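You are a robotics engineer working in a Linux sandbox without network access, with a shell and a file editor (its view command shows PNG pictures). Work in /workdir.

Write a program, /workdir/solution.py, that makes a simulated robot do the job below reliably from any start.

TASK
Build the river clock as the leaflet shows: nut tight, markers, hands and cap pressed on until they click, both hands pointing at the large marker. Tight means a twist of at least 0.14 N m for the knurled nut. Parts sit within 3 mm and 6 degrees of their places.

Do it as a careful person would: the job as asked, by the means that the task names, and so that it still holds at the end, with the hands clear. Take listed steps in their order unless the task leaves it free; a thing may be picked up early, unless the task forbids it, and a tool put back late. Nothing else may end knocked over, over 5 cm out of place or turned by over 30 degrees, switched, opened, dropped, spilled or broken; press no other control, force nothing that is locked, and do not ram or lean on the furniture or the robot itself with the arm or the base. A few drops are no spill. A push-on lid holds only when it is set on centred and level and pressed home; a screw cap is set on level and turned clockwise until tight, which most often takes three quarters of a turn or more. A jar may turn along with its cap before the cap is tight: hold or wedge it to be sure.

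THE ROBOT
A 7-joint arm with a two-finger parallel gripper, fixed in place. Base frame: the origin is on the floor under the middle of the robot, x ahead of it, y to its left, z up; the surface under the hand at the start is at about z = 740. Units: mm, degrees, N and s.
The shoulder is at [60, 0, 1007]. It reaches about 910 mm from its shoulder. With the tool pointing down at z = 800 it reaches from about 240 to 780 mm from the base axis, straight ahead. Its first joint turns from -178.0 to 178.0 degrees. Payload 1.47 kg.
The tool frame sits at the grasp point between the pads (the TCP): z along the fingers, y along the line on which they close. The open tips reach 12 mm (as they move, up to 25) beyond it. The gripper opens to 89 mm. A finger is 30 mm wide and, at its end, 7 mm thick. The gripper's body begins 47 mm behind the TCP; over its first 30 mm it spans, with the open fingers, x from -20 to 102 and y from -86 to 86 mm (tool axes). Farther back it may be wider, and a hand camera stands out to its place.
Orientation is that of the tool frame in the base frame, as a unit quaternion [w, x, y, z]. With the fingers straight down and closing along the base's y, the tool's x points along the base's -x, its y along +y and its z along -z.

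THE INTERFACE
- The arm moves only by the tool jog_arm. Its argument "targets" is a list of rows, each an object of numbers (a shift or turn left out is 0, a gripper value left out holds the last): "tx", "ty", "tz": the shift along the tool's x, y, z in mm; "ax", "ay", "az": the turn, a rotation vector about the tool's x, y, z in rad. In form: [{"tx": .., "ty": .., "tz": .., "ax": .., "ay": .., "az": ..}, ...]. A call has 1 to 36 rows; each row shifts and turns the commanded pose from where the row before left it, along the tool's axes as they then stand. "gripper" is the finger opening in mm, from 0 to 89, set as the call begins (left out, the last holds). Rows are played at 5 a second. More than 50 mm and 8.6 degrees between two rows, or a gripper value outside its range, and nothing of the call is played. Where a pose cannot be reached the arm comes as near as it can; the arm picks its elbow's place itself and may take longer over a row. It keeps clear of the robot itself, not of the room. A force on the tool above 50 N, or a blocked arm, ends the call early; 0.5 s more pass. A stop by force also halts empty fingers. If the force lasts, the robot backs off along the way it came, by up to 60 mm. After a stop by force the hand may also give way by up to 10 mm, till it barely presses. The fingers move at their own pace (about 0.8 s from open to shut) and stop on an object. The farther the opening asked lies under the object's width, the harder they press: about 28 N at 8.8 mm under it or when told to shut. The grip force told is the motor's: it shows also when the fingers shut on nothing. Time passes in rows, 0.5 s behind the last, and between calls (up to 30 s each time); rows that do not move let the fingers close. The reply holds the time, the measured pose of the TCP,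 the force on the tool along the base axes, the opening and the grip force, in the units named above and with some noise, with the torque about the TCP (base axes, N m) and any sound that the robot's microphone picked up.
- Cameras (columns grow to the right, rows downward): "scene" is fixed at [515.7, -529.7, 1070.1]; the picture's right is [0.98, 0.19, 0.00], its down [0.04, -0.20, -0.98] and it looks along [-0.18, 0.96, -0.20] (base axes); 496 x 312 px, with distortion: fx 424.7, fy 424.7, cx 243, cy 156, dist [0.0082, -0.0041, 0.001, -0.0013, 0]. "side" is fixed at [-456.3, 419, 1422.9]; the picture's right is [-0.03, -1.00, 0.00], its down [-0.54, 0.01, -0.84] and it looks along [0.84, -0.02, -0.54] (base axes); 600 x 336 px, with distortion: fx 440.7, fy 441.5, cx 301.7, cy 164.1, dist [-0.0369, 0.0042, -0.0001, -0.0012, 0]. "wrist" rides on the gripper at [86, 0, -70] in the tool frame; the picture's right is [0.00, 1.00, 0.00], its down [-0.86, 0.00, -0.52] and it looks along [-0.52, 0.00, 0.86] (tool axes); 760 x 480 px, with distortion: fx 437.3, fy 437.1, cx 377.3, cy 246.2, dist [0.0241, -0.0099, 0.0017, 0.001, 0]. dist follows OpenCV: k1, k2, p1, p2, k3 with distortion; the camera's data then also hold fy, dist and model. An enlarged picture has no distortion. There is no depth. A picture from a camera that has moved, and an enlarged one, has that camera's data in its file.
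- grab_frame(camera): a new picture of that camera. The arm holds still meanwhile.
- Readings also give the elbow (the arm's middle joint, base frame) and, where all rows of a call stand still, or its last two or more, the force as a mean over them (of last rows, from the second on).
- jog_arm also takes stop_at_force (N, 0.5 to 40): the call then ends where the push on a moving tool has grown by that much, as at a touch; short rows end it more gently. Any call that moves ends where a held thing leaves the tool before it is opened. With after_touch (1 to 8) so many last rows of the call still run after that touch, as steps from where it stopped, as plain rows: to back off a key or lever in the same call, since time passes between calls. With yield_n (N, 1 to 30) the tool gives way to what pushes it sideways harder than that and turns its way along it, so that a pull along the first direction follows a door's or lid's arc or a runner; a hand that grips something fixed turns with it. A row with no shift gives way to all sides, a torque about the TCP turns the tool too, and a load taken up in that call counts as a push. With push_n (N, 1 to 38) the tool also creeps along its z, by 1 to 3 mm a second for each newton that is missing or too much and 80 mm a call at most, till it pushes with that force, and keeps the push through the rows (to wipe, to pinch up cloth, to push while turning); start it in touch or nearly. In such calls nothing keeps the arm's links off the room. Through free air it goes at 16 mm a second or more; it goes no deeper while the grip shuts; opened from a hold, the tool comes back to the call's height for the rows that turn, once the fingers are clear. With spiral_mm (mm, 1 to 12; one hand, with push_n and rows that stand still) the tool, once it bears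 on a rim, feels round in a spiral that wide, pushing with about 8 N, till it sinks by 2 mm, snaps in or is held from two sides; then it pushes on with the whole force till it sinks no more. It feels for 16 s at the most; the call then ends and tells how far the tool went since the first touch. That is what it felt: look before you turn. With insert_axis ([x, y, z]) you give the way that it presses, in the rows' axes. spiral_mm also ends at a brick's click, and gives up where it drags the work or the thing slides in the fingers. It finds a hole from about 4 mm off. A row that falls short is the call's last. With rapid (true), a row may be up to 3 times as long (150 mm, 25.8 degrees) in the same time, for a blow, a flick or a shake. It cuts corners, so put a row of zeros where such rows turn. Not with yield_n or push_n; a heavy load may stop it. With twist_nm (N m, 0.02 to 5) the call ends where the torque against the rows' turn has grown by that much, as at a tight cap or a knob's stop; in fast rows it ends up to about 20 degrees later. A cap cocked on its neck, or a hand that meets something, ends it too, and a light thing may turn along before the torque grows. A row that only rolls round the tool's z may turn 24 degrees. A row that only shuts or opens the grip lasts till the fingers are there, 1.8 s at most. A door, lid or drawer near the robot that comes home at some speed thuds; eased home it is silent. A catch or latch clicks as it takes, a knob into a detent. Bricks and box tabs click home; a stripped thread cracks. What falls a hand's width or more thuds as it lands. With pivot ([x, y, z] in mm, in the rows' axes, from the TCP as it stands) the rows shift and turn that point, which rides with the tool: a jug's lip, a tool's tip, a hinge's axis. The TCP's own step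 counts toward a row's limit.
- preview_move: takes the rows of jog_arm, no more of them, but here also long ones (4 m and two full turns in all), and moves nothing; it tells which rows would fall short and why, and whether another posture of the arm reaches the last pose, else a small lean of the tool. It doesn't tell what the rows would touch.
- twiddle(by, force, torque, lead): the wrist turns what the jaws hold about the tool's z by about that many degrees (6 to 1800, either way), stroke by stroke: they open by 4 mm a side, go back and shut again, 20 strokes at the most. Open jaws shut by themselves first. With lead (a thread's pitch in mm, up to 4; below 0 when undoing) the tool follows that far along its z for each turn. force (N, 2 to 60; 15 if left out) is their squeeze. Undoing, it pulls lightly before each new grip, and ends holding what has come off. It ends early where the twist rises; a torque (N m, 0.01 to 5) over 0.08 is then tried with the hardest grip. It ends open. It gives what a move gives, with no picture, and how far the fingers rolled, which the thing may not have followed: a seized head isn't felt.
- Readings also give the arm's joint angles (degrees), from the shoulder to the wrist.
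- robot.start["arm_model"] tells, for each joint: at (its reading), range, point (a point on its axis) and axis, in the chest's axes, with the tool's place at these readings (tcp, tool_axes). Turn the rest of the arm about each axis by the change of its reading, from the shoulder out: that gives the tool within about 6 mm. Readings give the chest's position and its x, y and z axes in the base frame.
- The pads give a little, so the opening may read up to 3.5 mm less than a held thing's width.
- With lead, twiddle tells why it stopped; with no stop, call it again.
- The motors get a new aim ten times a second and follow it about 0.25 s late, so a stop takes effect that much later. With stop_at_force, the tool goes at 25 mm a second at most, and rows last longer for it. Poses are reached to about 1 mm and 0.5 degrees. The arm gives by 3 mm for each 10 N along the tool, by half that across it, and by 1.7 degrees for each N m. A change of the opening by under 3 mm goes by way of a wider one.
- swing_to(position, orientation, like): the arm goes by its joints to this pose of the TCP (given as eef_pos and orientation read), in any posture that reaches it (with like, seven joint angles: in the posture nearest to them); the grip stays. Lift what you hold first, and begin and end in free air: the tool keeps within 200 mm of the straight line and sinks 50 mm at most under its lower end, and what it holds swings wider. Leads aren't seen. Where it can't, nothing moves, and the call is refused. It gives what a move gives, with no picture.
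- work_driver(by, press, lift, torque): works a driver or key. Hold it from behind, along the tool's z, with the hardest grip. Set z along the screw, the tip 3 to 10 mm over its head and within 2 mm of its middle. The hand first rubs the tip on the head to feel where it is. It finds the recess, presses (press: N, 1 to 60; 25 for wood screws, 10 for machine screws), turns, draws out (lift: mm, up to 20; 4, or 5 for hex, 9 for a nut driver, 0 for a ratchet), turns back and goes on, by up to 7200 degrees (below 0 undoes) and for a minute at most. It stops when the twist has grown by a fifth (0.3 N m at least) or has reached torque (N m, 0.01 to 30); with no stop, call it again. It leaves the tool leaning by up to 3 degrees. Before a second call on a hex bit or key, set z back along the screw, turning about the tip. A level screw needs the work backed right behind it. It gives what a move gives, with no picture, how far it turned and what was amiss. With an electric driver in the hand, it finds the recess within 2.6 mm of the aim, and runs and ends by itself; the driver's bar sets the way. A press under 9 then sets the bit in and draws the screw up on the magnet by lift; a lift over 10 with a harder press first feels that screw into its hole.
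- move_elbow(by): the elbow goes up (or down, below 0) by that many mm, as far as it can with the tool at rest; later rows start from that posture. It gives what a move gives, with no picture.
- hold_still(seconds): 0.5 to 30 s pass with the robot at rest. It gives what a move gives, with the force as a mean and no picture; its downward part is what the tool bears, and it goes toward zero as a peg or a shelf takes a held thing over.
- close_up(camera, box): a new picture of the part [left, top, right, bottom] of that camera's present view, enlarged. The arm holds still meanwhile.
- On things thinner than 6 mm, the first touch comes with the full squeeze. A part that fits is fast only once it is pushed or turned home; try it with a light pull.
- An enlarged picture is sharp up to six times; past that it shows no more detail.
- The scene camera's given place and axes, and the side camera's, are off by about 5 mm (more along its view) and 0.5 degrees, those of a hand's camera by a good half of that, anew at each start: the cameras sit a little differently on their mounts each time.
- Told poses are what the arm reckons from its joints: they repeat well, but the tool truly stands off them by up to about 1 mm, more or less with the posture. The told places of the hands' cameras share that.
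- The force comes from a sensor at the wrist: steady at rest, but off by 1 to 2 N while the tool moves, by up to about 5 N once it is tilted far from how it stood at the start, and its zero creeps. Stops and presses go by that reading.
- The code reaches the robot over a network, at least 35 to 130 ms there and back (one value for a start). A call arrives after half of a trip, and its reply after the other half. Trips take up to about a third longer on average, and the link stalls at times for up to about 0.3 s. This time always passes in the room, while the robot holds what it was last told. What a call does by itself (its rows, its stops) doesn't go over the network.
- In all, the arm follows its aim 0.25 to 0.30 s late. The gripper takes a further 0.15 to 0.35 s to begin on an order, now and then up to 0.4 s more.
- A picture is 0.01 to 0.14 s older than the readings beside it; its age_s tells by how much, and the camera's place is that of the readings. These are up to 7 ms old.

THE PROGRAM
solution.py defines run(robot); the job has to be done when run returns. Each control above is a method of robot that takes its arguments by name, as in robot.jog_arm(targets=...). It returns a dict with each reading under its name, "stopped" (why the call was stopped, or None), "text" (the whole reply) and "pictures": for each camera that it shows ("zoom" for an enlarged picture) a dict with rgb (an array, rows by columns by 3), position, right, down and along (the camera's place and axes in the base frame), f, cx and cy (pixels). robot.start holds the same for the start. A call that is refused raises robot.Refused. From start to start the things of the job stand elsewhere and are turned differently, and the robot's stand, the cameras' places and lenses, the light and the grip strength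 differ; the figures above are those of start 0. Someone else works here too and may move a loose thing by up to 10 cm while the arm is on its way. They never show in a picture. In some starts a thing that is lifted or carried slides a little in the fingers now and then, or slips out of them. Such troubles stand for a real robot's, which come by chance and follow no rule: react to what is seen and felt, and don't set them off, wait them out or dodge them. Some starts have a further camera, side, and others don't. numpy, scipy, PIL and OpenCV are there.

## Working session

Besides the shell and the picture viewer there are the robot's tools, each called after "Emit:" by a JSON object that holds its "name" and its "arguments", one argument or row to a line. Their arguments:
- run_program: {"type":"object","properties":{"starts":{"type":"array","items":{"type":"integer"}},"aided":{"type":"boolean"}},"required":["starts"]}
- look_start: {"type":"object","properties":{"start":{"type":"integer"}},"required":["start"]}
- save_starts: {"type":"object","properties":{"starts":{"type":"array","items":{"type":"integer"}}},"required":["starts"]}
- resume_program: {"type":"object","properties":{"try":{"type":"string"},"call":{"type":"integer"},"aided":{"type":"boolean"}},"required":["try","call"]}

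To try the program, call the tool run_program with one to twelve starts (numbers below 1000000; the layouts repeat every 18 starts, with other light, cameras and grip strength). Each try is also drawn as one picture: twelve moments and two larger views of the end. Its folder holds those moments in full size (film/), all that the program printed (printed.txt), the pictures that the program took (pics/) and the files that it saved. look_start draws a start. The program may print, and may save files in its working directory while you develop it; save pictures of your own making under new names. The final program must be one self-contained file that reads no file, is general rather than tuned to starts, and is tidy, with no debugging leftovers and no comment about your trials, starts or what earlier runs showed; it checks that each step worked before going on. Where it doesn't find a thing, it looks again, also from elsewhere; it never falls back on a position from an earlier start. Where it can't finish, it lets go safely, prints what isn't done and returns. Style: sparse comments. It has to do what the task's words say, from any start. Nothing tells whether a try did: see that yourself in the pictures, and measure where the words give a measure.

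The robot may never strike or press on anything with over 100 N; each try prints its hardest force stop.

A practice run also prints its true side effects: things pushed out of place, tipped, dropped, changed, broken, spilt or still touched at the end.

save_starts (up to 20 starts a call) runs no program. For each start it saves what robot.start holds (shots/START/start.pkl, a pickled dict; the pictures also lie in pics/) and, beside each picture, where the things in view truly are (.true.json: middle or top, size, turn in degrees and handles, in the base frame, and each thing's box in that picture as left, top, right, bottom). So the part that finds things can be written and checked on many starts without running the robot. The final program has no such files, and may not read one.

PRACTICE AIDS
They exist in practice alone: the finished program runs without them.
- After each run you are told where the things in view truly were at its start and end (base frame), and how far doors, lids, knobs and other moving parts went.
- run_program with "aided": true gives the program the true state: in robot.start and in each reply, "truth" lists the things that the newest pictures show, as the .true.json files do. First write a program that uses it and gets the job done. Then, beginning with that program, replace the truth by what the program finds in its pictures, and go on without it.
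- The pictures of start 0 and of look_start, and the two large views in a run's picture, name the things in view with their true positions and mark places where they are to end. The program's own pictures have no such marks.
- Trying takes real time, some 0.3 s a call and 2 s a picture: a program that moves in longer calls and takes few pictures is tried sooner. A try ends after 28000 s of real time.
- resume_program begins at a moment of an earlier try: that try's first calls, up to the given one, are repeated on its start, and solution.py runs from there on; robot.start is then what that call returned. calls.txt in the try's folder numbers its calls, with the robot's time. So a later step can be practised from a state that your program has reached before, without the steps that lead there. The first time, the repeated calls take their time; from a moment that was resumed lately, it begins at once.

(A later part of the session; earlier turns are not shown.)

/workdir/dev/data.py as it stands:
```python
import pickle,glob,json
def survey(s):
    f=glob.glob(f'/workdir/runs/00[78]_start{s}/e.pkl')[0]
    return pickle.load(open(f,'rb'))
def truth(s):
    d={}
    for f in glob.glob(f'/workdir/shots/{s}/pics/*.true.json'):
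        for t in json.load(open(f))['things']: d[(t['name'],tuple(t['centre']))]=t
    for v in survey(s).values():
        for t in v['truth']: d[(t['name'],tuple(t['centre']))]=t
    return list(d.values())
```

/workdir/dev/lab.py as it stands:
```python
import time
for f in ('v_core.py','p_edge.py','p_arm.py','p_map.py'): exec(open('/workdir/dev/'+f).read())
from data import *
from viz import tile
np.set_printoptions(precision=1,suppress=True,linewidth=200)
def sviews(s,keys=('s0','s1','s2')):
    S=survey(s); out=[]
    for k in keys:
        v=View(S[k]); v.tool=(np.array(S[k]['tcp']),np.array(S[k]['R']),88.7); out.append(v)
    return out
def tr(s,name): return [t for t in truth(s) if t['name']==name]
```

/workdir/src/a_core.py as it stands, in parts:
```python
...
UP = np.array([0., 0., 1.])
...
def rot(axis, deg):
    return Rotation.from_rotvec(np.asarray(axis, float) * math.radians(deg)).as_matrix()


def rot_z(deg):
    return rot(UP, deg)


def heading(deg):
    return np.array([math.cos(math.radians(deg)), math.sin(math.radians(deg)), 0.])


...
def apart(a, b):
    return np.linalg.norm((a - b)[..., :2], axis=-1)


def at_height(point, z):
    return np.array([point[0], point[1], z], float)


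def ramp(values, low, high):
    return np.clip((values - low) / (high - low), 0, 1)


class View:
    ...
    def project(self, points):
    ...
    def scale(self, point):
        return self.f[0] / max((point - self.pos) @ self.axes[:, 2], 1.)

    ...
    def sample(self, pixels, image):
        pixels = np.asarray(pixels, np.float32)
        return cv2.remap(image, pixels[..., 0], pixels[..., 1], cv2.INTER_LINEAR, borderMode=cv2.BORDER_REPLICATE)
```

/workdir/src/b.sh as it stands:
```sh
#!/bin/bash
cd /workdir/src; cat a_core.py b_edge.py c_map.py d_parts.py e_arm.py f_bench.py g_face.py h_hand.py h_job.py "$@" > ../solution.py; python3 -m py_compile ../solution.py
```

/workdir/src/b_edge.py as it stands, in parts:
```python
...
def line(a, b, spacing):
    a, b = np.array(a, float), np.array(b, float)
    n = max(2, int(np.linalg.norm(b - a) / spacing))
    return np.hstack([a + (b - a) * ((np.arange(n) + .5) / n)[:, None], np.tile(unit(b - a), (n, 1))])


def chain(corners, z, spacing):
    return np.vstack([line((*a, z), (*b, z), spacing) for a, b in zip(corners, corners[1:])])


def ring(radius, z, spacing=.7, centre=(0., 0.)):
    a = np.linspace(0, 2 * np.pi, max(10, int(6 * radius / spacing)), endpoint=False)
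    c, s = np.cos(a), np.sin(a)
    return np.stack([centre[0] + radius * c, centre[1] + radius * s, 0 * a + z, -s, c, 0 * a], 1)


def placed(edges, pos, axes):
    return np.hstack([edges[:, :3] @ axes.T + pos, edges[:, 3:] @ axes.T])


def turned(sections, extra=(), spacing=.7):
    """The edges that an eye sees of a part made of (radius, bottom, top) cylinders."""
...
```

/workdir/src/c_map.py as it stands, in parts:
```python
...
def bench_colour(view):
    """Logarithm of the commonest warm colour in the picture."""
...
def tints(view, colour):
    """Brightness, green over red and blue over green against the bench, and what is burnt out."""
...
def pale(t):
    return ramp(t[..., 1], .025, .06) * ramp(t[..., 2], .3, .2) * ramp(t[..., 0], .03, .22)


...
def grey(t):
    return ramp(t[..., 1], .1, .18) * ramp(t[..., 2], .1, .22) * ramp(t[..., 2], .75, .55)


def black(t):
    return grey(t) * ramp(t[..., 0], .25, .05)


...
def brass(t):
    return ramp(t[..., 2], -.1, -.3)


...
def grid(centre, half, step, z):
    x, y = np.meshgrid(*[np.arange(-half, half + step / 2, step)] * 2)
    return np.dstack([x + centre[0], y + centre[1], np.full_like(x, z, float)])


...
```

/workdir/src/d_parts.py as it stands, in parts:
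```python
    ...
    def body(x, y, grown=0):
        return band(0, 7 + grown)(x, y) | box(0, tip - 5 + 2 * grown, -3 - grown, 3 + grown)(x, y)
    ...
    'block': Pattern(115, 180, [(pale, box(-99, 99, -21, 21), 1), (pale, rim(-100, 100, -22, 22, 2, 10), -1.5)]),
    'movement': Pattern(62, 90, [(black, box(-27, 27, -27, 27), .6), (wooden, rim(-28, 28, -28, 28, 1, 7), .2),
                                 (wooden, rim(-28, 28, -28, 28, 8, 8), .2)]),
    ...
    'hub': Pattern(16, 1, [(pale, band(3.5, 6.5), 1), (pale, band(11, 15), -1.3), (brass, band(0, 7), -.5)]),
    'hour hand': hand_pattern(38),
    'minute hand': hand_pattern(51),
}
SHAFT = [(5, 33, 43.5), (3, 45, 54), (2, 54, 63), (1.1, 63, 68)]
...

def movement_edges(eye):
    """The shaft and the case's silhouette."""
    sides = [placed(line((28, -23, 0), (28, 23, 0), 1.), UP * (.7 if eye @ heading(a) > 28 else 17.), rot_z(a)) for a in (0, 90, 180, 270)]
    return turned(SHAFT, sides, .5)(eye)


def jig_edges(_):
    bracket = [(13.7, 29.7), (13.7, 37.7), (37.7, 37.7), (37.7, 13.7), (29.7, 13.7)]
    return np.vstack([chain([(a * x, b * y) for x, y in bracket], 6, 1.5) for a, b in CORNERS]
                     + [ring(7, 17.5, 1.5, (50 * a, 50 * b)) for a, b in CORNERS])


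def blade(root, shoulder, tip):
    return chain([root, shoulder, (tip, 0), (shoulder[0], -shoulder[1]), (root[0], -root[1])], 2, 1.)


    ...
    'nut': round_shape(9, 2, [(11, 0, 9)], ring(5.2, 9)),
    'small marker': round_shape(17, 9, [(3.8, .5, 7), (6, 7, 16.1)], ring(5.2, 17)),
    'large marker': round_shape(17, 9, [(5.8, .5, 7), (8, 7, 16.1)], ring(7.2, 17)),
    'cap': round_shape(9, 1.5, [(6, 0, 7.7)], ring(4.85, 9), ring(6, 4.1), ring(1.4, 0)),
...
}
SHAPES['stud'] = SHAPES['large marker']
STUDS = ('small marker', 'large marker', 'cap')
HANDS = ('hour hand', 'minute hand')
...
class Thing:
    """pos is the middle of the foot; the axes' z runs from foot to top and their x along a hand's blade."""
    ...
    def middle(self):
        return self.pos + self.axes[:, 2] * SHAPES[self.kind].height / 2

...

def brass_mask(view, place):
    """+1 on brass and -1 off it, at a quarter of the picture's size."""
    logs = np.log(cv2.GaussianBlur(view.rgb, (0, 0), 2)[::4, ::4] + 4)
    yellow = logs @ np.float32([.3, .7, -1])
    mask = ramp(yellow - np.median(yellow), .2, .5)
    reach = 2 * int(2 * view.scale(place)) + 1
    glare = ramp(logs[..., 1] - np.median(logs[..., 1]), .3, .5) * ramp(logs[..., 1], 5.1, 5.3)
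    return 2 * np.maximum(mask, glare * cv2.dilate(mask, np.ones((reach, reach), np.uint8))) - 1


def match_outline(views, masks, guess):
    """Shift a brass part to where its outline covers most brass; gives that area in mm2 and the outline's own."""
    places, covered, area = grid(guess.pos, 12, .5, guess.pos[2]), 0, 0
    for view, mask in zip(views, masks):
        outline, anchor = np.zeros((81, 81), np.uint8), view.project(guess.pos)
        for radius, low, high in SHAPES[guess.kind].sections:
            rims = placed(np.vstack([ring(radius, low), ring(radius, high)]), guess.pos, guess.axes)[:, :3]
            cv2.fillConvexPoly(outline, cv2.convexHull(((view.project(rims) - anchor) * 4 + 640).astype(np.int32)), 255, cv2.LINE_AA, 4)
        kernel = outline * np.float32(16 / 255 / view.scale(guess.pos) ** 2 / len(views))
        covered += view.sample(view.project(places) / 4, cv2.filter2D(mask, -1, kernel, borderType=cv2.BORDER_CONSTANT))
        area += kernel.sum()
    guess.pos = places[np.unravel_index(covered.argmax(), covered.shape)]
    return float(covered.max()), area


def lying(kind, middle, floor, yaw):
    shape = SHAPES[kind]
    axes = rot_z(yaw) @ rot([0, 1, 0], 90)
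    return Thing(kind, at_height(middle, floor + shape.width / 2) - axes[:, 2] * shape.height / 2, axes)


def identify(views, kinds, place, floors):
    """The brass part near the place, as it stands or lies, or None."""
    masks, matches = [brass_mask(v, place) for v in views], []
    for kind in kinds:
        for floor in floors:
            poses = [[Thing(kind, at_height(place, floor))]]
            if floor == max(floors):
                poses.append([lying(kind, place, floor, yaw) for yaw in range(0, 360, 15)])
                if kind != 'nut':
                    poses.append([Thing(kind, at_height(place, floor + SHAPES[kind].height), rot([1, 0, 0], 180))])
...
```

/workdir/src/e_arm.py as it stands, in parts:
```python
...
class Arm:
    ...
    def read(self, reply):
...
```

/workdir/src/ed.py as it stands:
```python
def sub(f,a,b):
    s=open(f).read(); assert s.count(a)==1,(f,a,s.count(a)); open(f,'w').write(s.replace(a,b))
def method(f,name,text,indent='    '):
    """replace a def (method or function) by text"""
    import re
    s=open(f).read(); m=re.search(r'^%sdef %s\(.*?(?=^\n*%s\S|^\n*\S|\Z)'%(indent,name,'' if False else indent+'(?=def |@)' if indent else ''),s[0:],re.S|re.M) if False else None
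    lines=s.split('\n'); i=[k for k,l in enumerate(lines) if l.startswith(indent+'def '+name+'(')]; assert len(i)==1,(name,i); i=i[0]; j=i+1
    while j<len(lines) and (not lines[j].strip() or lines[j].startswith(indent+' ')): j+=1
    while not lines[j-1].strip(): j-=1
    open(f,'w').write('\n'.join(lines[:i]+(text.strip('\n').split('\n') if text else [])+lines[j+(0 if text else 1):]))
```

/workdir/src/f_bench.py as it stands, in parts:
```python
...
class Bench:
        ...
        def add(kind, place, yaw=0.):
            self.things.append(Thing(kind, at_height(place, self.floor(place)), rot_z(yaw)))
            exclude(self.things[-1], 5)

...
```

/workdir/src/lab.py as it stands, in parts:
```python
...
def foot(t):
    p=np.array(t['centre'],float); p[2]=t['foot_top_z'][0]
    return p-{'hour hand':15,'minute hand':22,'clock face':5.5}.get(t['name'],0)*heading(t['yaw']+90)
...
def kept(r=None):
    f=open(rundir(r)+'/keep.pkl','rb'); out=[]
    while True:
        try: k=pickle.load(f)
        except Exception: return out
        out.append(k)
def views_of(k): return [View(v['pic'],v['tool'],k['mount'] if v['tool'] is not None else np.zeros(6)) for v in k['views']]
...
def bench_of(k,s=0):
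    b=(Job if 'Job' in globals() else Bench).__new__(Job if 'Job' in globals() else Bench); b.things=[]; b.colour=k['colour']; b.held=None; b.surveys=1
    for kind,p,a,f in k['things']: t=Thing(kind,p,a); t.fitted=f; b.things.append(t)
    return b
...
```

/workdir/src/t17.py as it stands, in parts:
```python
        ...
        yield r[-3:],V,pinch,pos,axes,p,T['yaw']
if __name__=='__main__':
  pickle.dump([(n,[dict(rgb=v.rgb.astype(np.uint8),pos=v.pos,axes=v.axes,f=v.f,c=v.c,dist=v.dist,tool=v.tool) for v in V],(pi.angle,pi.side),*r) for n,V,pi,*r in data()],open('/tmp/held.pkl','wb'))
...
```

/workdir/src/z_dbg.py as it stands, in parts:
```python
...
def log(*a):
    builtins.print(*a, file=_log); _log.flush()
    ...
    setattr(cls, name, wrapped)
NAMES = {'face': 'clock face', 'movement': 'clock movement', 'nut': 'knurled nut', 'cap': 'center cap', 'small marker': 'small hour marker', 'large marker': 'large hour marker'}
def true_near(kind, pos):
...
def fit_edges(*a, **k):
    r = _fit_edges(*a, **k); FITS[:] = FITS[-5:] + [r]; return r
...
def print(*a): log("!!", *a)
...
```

```bash
cd /workdir
mkdir -p bak1; cp src/[a-h]_*.py bak1/; cd src; cat > q.py <<'EOF'
from ed import *
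s=open('d_parts.py').read()
a=s.index('def movement_edges'); b=s.index('def jig_edges')
s=s[:a]+'''def movement_edges(eye):
    """The shaft and the case's silhouette."""
    sides = [placed(line((28, -23, 0), (28, 23, 0), 1.), UP * z, rot_z(a)) for a in (0, 90, 180, 270)
             for z, facing in ((.7, eye[2] < 0), (17., eye[2] > 18)) if (eye @ heading(a) > 28) != facing]
    return turned(SHAFT, sides, .5)(eye)


'''+s[b:]
a=s.index('def blade('); b=s.index("SHAPES['stud']")
s=s[:a]+'''# tips: how far above the part's foot the finger tips take it; lumps: convex pieces that make up its body.
Shape = namedtuple('Shape', 'width height tips edges lumps')


def drums(sections):
    return [np.vstack([ring(radius, z, 1.5)[:, :3] for z in (low, high)]) for radius, low, high in sections]


def round_shape(height, tips, sections, *extra):
    return Shape(2 * max(s[0] for s in sections), height, tips, turned(sections, extra), drums(sections))


def hand_shape(radius, bore, root, shoulder, tip):
    hub, blade = [(radius, 0, 7.9)], [(radius, root), shoulder, (tip, 0), (shoulder[0], -shoulder[1]), (radius, -root)]
    below, above = (turned(hub, [ring(bore, end), chain(blade, side, 1.)]) for end, side in ((0, 0), (8, 2)))
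    return Shape(2 * radius, 8, 1.5, lambda eye: (above if eye[2] > 1 else below)(eye),
                 drums(hub) + [np.array([(x, y, z) for x, y in blade for z in (0, 2)])])


SHAPES = {
    'movement': Shape(56, 18, 8, movement_edges, drums([(5, 18, 45)] + SHAFT[1:3]) + [np.array(list(product((-27, 27), (-27, 27), (0, 18))))]),
    'bush': round_shape(20, 3, [(5, 0, 20)]),
    'washer': round_shape(2, -4.5, [(12.5, 0, 2)], ring(5.5, 2)),
    'nut': round_shape(9, 2, [(11, 0, 9)], ring(5.2, 9)),
    'small marker': round_shape(17, 9, [(3.8, .5, 7), (6, 7, 16.1)], ring(5.2, 17)),
    'large marker': round_shape(17, 9, [(5.8, .5, 7), (8, 7, 16.1)], ring(7.2, 17)),
    'cap': round_shape(9, 1.5, [(6, 0, 7.7)], ring(4.85, 9), ring(6, 4.1), ring(1.4, 0)),
    'hour hand': hand_shape(8, 3.3, 4, (26.6, 5), 38),
    'minute hand': hand_shape(7, 2.3, 2.9, (36, 3.4), 51),
}
'''+s[b:]
a=s.index('def brass_mask')
s=s[:a]+'''def brass_mask(view, place):
    logs = np.log(cv2.GaussianBlur(view.rgb, (0, 0), 2)[::4, ::4] + 4)
    yellow = logs @ np.float32([.3, .7, -1])
    mask = ramp(yellow - np.median(yellow), .2, .5)
    reach = 2 * int(2 * view.scale(place)) + 1
    glare = ramp(logs[..., 1] - np.median(logs[..., 1]), .3, .5) * ramp(logs[..., 1], 5.1, 5.3)
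    return np.maximum(mask, glare * cv2.dilate(mask, np.ones((reach, reach), np.uint8)))


def silhouette(view, thing, corner, size):
    """The thing's outline, filled, in a window of the picture at a quarter of its size."""
    canvas = np.zeros(size, np.uint8)
    for lump in SHAPES[thing.kind].lumps:
        pixels = view.project(thing.pos + lump @ thing.axes.T) - corner
        cv2.fillConvexPoly(canvas, cv2.convexHull((pixels * 4).astype(np.int32)), 255, cv2.LINE_8, 4)
    return canvas / np.float32(255)


def material_mask(view, kind, place, colour, others=()):
    """+1 where the picture shows that part's material, -1 elsewhere, and nearly 0 on other things."""
    tint = tints(view, colour)[::4, ::4] if kind in ('movement', 'washer') + HANDS else None
    if kind == 'movement':
        mask = np.maximum(black(tint), brass(tint))
    elif kind == 'washer':
        mask = grey(tint)
    else:
        mask = pale(tint) if kind in HANDS else brass_mask(view, place)
    mask = (2 * mask - 1).astype(np.float32)
    for other in others:
        mask = np.where(silhouette(view, other, 0, mask.shape) > 0, np.minimum(mask, .15), mask)
    return mask


def match_outline(views, masks, guess, reach=12, rises=(0,)):
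    """Shift a part to where its outline covers most of its material; gives that area in mm2 and the outline's own."""
    places, covered, area = np.vstack([grid(guess.middle, reach, reach / 20, guess.middle[2] + rise) for rise in rises]), 0, 0
    for view, mask in zip(views, masks):
        extent = max(np.linalg.norm(lump - [0, 0, SHAPES[guess.kind].height / 2], axis=1).max() for lump in SHAPES[guess.kind].lumps)
        half = int(extent * view.scale(guess.middle) / 3.5) + 2
        kernel = silhouette(view, guess, view.project(guess.middle) - 4 * half, (2 * half + 1,) * 2) * (16 / view.scale(guess.middle) ** 2 / len(views))
        covered += view.sample(view.project(places) / 4, cv2.filter2D(mask, -1, kernel.astype(np.float32), borderType=cv2.BORDER_CONSTANT))
        area += kernel.sum()
    guess.pos = guess.pos + places[np.unravel_index(covered.argmax(), covered.shape)] - guess.middle
    return float(covered.max()), area


def attitudes(kind):
    """Groups of the ways that such a part may be turned, each with whether it rests like that on a level floor."""
    def turns(tilts, step, spins=(0,)):
        return [rot_z(yaw) @ rot([0, 1, 0], tilt) @ rot_z(spin) for tilt in tilts for yaw in range(0, 360, step) for spin in spins]

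    if kind in HANDS:
        return [(turns([0], 5), True), (turns([180], 5), True), (turns([90], 8, (-80, 80)), False),
                (turns([20], 45, range(0, 360, 10)), False), (turns([160], 90, range(0, 360, 10)), False)]
    if kind == 'movement':
        return [(turns([0], 360, range(0, 90, 5)), True), (turns([14], 45, range(0, 90, 10)), False),
                (turns([30], 45, range(0, 90, 10)), False), (turns([90, 106], 10), False)]
    groups = [(turns([0], 360), True), (turns([20, 40], 30), False), (turns([60, 75], 20), False)]
    if kind != 'washer':
        groups.append((turns([90], 15), True))
    if kind in STUDS:
        groups.append((turns([180], 360), True))
    return groups


def identify(views, masks, kinds, place, floors, reach, rises):
    """The part near the place, however it stands, lies or leans, and how well its edges fit; floors are what it may rest on."""
    matches = []
    for kind in kinds:
        for group, at_rest in attitudes(kind):
            for floor in floors if at_rest and group[0][2, 2] > .9 else floors[:1]:
                guesses = [Thing(kind, np.zeros(3), axes) for axes in group]
                for guess in guesses:
                    guess.pos = at_height(place, floor + guess.depth) - guess.middle
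                matches.append(max(((*match_outline(views, masks, g, reach, [0] if at_rest else rises), g, at_rest) for g in guesses), key=lambda m: m[0]))
    matches = sorted((m for m in matches if m[0] > .25 * m[1]), key=lambda m: -m[0] * (1 + .15 * m[3]))[:7]
    fits = []
    for covered, _, thing, at_rest in matches:
        spin = 6 * (thing.lies or thing.kind in HANDS + ('movement',))
        for reaches in [(2.5, 1.2, .6, .4)] if at_rest else [(4, 2.5, 1.2), (2.5, 1.2, .6, .4)]:
            spread = [2, 2, .7, 0, 0, spin] if at_rest else [3, 3, 3, 8, 8, 6]
            thing.pos, thing.axes, share = fit_edges(views, SHAPES[thing.kind].edges, thing.pos, thing.axes, spread,
                                                     [r * min(1, SHAPES[thing.kind].width / 20) ** (r > 1.5) for r in reaches])
        fits.append((covered / max(m[0] for m in matches) + share + at_rest * (.08 + .04 * thing.standing), share, thing, covered, _, at_rest))
    return sorted(fits, key=lambda f: -f[0])
'''
open('d_parts.py','w').write(s)
EOF
python3 q.py; cat > t22.py <<'EOF'
from lab import *
NAMES = {'clock movement':'movement','knurled nut':'nut','center cap':'cap','small hour marker':'small marker','large hour marker':'large marker','washer':'washer','hour hand':'hour hand','minute hand':'minute hand'}
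def true_of(k,kinds,p):
    T=[t for t in k['truth'] or [] if NAMES.get(t['name']) in kinds]
    if not T: return None
    t=min(T,key=lambda t:apart(np.array(t['centre']),p))
    return t if apart(np.array(t['centre']),p)<(45 if kinds[0] in HANDS+('movement',) else 16) else None
if __name__=='__main__':
  seen=set()
  for run in sys.argv[2:]:
    for i,k in enumerate(kept(run)):
        if not k['name'].startswith('locate'): continue
        kind=k['name'][7:]; kinds=STUDS if kind in STUDS+('stud',) else (kind,)
        if sys.argv[1]!='all' and not any(w in kinds[0] for w in sys.argv[1].split(',')): continue
        V=views_of(k); b=bench_of(k); g=Thing(kind,*k['guess']); p=g.middle; t=true_of(k,kinds,p)
        key=(run,kinds,tuple((p[:2]/5).round()))
        if key in seen: continue
        seen.add(key)
        fl=float(b.floor(p)); floors=[fl]+([fl-7] if fl==757 and kinds==STUDS else [])+([766] if kind=='washer' and fl==757 else [])
        others=[x for x in b.things if x.fitted and x.kind in SHAPES]
        t0=time.time()
        M=[material_mask(v,kinds[0],p,bench_colour(v) if kind in HANDS and fl==740 else k['colour'],others) for v in V]
        F=identify(V,M,kinds,p+[1.5,-1,0],floors,20 if kind=='movement' else 12,[0,3,6,9,12])
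        def d(f):
            th=f[2]; return '%s t%.0f z%.1f s%.2f sh%.2f c%.2f%s'%(th.kind[:7],math.degrees(math.acos(np.clip(th.axes[2,2],-1,1))),th.pos[2],f[0],f[1],f[3]/f[4],'R' if f[5] else '')
        tilt=lambda th: math.degrees(math.acos(np.clip(th.axes[2,2],-1,1)))
        ok=bool(t) and bool(F) and F[0][2].kind==NAMES[t['name']] and min(abs(tilt(F[0][2])-t['tilt']),abs(180-tilt(F[0][2])-t['tilt'])+99*(kind not in('nut','washer')))<10 and (t['tilt']>3 or (abs(F[0][2].pos[2]-t['foot_top_z'][0])<2.5 and apart(F[0][2].pos,foot(t))<2.5))
        rival=[f for f in F[1:] if f[2].kind!=F[0][2].kind or abs(tilt(f[2])-tilt(F[0][2]))>10]
        print('ok ' if ok else 'BAD' if t else 'non',run[4:].replace('start',''),i,t and (NAMES[t['name']][:7],t['tilt'],t['foot_top_z'][0]),'|',d(F[0]) if F else None,'|',d(rival[0]) if rival else '','%.0fs'%(time.time()-t0),flush=True)
EOF
(python3 t22.py hand,movement,washer 035_start124 035_start148 035_start1 035_start11 034_start148 > o1.txt &  python3 t22.py hand,movement,washer 035_start5 035_start17 034_start115 034_start116 034_start124 > o2.txt; wait); cat o1.txt o2.txt
```

```text
ok  124 2 ('movemen', 0, 740.0) | movemen t0 z739.2 s1.79 sh0.67 c0.63R | movemen t14 z743.5 s1.26 sh0.38 c0.56 3s
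ok  124 5 ('movemen', 0, 740.0) | movemen t0 z739.9 s1.80 sh0.68 c0.65R | movemen t14 z744.0 s1.25 sh0.34 c0.60 3s
ok  124 10 ('washer', 0, 766.0) | washer t1 z766.1 s1.92 sh0.92 c0.36 |  1s
BAD 124 14 ('washer', 0, 740.0) | None |  0s
non 124 17 None | None |  0s
BAD 124 81 ('hour ha', 0, 740.0) | hour ha t94 z747.2 s1.53 sh0.53 c0.28 |  6s
BAD 124 85 ('hour ha', 0, 740.0) | None |  6s
BAD 124 91 ('minute ', 0, 740.0) | minute  t3 z744.9 s1.82 sh0.82 c0.44 | minute  t180 z748.1 s1.67 sh0.70 c0.35R 7s
BAD 124 94 ('minute ', 0, 740.0) | minute  t2 z744.5 s1.79 sh0.79 c0.34 | minute  t180 z747.4 s1.66 sh0.71 c0.28R 8s
BAD 124 97 ('minute ', 0, 740.0) | minute  t2 z744.6 s1.82 sh0.82 c0.35 | minute  t180 z747.4 s1.65 sh0.69 c0.28R 7s
ok  148 2 ('movemen', 0, 740.0) | movemen t0 z738.3 s1.69 sh0.57 c0.58R | movemen t11 z738.6 s1.13 sh0.28 c0.50 2s
ok  148 4 ('movemen', 0, 740.0) | movemen t0 z738.5 s1.73 sh0.61 c0.60R | movemen t15 z739.9 s1.09 sh0.22 c0.53 2s
ok  148 7 ('movemen', 11, 752.0) | movemen t11 z755.0 s1.66 sh0.72 c0.71 | movemen t0 z754.7 s1.42 sh0.30 c0.75R 2s
ok  148 9 ('movemen', 0, 740.0) | movemen t0 z738.2 s1.76 sh0.64 c0.60R | movemen t12 z743.7 s1.07 sh0.22 c0.52 2s
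BAD 148 14 ('washer', 0, 766.0) | None |  0s
non 148 18 None | None |  0s
non 148 20 None | washer t0 z740.0 s1.22 sh0.17 c0.67R | washer t22 z743.9 s1.20 sh0.20 c0.67 1s
non 148 22 None | None |  0s
non 148 25 None | washer t0 z739.8 s1.21 sh0.16 c0.68R | washer t26 z743.3 s1.18 sh0.18 c0.68 1s
non 148 35 None | washer t0 z740.0 s1.12 sh0.00 c0.72R | washer t20 z744.3 s0.96 sh0.00 c0.72 0s
non 148 37 None | washer t0 z740.6 s1.22 sh0.17 c0.64R | washer t17 z746.0 s1.21 sh0.21 c0.64 1s
ok  148 98 ('hour ha', 0, 740.0) | hour ha t0 z739.6 s2.05 sh0.93 c0.32R | hour ha t172 z747.0 s1.46 sh0.59 c0.28 6s
non 148 102 None | None |  7s
non 148 104 None | hour ha t91 z741.9 s1.38 sh0.38 c0.46 |  7s
non 148 108 None | hour ha t92 z732.4 s1.42 sh0.42 c0.46 |  6s
non 148 110 None | hour ha t27 z737.4 s1.39 sh0.46 c0.27 | hour ha t180 z749.9 s1.38 sh0.41 c0.26R 7s
non 148 118 None | hour ha t90 z737.5 s1.43 sh0.43 c0.46 |  7s
BAD 148 122 ('hour ha', 90, 736.0) | None |  6s
ok  148 125 ('minute ', 0, 740.0) | minute  t0 z739.9 s2.07 sh0.95 c0.44R | minute  t170 z747.6 s1.67 sh0.73 c0.42 8s
ok  148 127 ('minute ', 0, 740.0) | minute  t0 z739.4 s2.03 sh0.91 c0.29R | minute  t92 z746.5 s1.15 sh0.33 c0.34 6s
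BAD 148 131 ('minute ', 0, 784.0) | None |  7s
BAD 148 133 ('minute ', 0, 784.0) | None |  7s
non 148 135 None | None |  6s
non 148 144 None | None |  6s
ok  1 2 ('movemen', 0, 740.0) | movemen t0 z738.7 s1.80 sh0.68 c0.60R | movemen t13 z743.4 s1.18 sh0.30 c0.53 2s
ok  11 2 ('movemen', 0, 740.0) | movemen t0 z738.4 s1.69 sh0.57 c0.63R | movemen t13 z743.6 s1.16 sh0.28 c0.56 2s
ok  148 2 ('movemen', 0, 740.0) | movemen t0 z738.3 s1.72 sh0.60 c0.57R | movemen t11 z741.3 s1.12 sh0.26 c0.49 3s
ok  148 5 ('movemen', 15, 740.0) | movemen t15 z745.4 s1.61 sh0.62 c0.64 | movemen t0 z740.8 s1.36 sh0.24 c0.64R 2s
ok  148 7 ('movemen', 15, 740.0) | movemen t15 z745.2 s1.63 sh0.65 c0.63 | movemen t0 z740.7 s1.39 sh0.27 c0.64R 2s
ok  5 2 ('movemen', 0, 740.0) | movemen t0 z738.6 s1.82 sh0.70 c0.61R | movemen t15 z750.9 s1.36 sh0.46 c0.55 3s
BAD 5 5 ('movemen', 11, 752.0) | movemen t0 z758.3 s1.54 sh0.42 c0.67R | movemen t11 z771.2 s1.30 sh0.42 c0.59 2s
BAD 5 7 ('movemen', 11, 752.0) | movemen t0 z756.0 s1.55 sh0.43 c0.66R | movemen t14 z761.6 s1.31 sh0.43 c0.58 2s
ok  5 9 ('movemen', 0, 740.0) | movemen t0 z739.1 s1.78 sh0.66 c0.63R | movemen t14 z746.3 s1.29 sh0.40 c0.57 2s
ok  5 75 ('hour ha', 0, 740.0) | hour ha t0 z740.3 s1.93 sh0.87 c0.32R | hour ha t180 z748.5 s1.60 sh0.79 c0.25R 6s
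non 5 79 None | None |  6s
non 5 82 None | hour ha t100 z747.9 s1.48 sh0.48 c0.28 |  6s
BAD 5 84 ('minute ', 0, 740.0) | None |  7s
ok  5 87 ('minute ', 0, 740.0) | minute  t0 z739.7 s2.06 sh0.94 c0.32R | minute  t95 z747.4 s1.23 sh0.50 c0.33 7s
ok  5 91 ('minute ', 0, 740.0) | minute  t0 z740.0 s2.02 sh0.94 c0.31R | minute  t101 z745.6 s1.44 sh0.49 c0.37 8s
ok  17 2 ('movemen', 0, 740.0) | movemen t0 z738.7 s1.84 sh0.72 c0.58R | movemen t13 z744.0 s1.08 sh0.24 c0.49 2s
ok  17 5 ('movemen', 9, 752.0) | movemen t0 z754.4 s1.40 sh0.28 c0.75R | movemen t12 z754.3 s1.34 sh0.44 c0.68 2s
ok  17 7 ('movemen', 0, 740.0) | movemen t0 z738.5 s1.84 sh0.72 c0.62R | movemen t12 z743.0 s1.09 sh0.23 c0.54 2s
BAD 17 12 ('washer', 0, 766.0) | None |  0s
BAD 17 16 ('washer', 0, 740.0) | None |  0s
BAD 17 19 ('washer', 0, 740.0) | None |  0s
ok  17 71 ('hour ha', 0, 740.0) | hour ha t0 z740.0 s2.08 sh0.96 c0.37R | hour ha t180 z747.9 s1.60 sh0.77 c0.28R 6s
BAD 17 75 ('hour ha', 180, 784.0) | None |  6s
ok  17 77 ('hour ha', 180, 740.0) | hour ha t180 z747.7 s1.94 sh0.86 c0.36R | hour ha t4 z747.3 s1.45 sh0.46 c0.38 7s
ok  17 84 ('hour ha', 180, 740.0) | hour ha t180 z748.2 s1.91 sh0.85 c0.42R | hour ha t3 z747.9 s1.41 sh0.45 c0.44 7s
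BAD 17 88 ('minute ', 0, 740.0) | minute  t118 z747.1 s1.45 sh0.45 c0.28 |  7s
ok  17 92 ('minute ', 0, 740.0) | minute  t0 z740.2 s1.92 sh0.92 c0.25 | minute  t120 z746.7 s1.43 sh0.47 c0.34 7s
ok  115 2 ('movemen', 0, 740.0) | movemen t0 z739.3 s1.71 sh0.59 c0.61R | movemen t13 z744.9 s1.15 sh0.26 c0.55 3s
BAD 115 7 ('washer', 0, 766.0) | None |  0s
ok  115 35 ('hour ha', 0, 740.0) | hour ha t0 z740.3 s2.05 sh0.93 c0.51R | hour ha t171 z748.1 s1.63 sh0.73 c0.49 6s
non 115 38 None | None |  6s
BAD 115 40 ('hour ha', 0, 740.0) | None |  6s
BAD 115 42 ('hour ha', 0, 740.0) | None |  6s
ok  115 47 ('minute ', 0, 740.0) | minute  t0 z741.1 s1.99 sh0.88 c0.28R | minute  t173 z748.4 s1.43 sh0.55 c0.25 7s
ok  116 2 ('movemen', 0, 740.0) | movemen t0 z738.6 s1.77 sh0.65 c0.61R | movemen t13 z745.7 s1.24 sh0.38 c0.53 3s
BAD 116 7 ('washer', 0, 766.0) | None |  0s
BAD 116 43 ('hour ha', 0, 740.0) | hour ha t0 z743.3 s1.99 sh0.95 c0.43R | hour ha t180 z751.1 s1.84 sh0.81 c0.43R 6s
ok  116 45 ('hour ha', 0, 740.0) | hour ha t0 z741.6 s2.04 sh0.93 c0.29R | hour ha t171 z749.1 s1.58 sh0.72 c0.26 6s
ok  116 50 ('minute ', 0, 740.0) | minute  t0 z741.6 s1.94 sh0.94 c0.36 | minute  t122 z747.9 s1.47 sh0.60 c0.35 6s
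ok  124 2 ('movemen', 0, 740.0) | movemen t0 z739.3 s1.79 sh0.67 c0.63R | movemen t14 z743.4 s1.23 sh0.34 c0.56 3s
ok  124 7 ('washer', 0, 766.0) | washer t0 z765.9 s1.98 sh0.87 c0.46R |  1s
ok  124 35 ('hour ha', 0, 740.0) | hour ha t0 z740.3 s2.08 sh0.96 c0.28R | hour ha t92 z744.9 s1.22 sh0.43 c0.34 6s
BAD 124 40 ('minute ', 0, 740.0) | None |  5s
BAD 124 43 ('minute ', 0, 740.0) | minute  t99 z751.7 s1.46 sh0.46 c0.27 |  5s
BAD 124 46 ('minute ', 0, 740.0) | minute  t98 z752.0 s1.44 sh0.44 c0.25 |  5s
```

```bash
cd /workdir; ls; ls src bak1; wc -l src/[a-h]_*.py
```

```text
__pycache__
all_scene0.png
all_scene1.png
all_side0.png
all_side1.png
all_wrist0.png
all_wrist1.png
bak1
dev
m1.png
m2.png
m3.png
mont.py
pics
runs
shots
solution.py
src
start0
bak1:
a_core.py
b_edge.py
c_map.py
d_parts.py
e_arm.py
f_bench.py
g_face.py
h_hand.py
h_job.py

src:
a_core.py
b.sh
b_edge.py
c_map.py
d_parts.py
e_arm.py
ed.py
f_bench.py
g_face.py
h_hand.py
h_job.py
l.sh
lab.py
o1.txt
o2.txt
q.py
show.py
t1.py
t10.py
t11.py
t12.py
t13.py
t14.py
t15.py
t16.py
t17.py
t18.py
t19.py
t2.py
t20.py
t21.py
t22.py
t3.py
t4.py
t5.py
t6.py
t7.py
t8.py
t9.py
x1.py
x2.py
z_dbg.py
z_drop.py
z_exp.py
z_face.py
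z_nut.py
   95 src/a_core.py
   96 src/b_edge.py
  163 src/c_map.py
  272 src/d_parts.py
  203 src/e_arm.py
  307 src/f_bench.py
   90 src/g_face.py
  282 src/h_hand.py
  358 src/h_job.py
 1866 total
```

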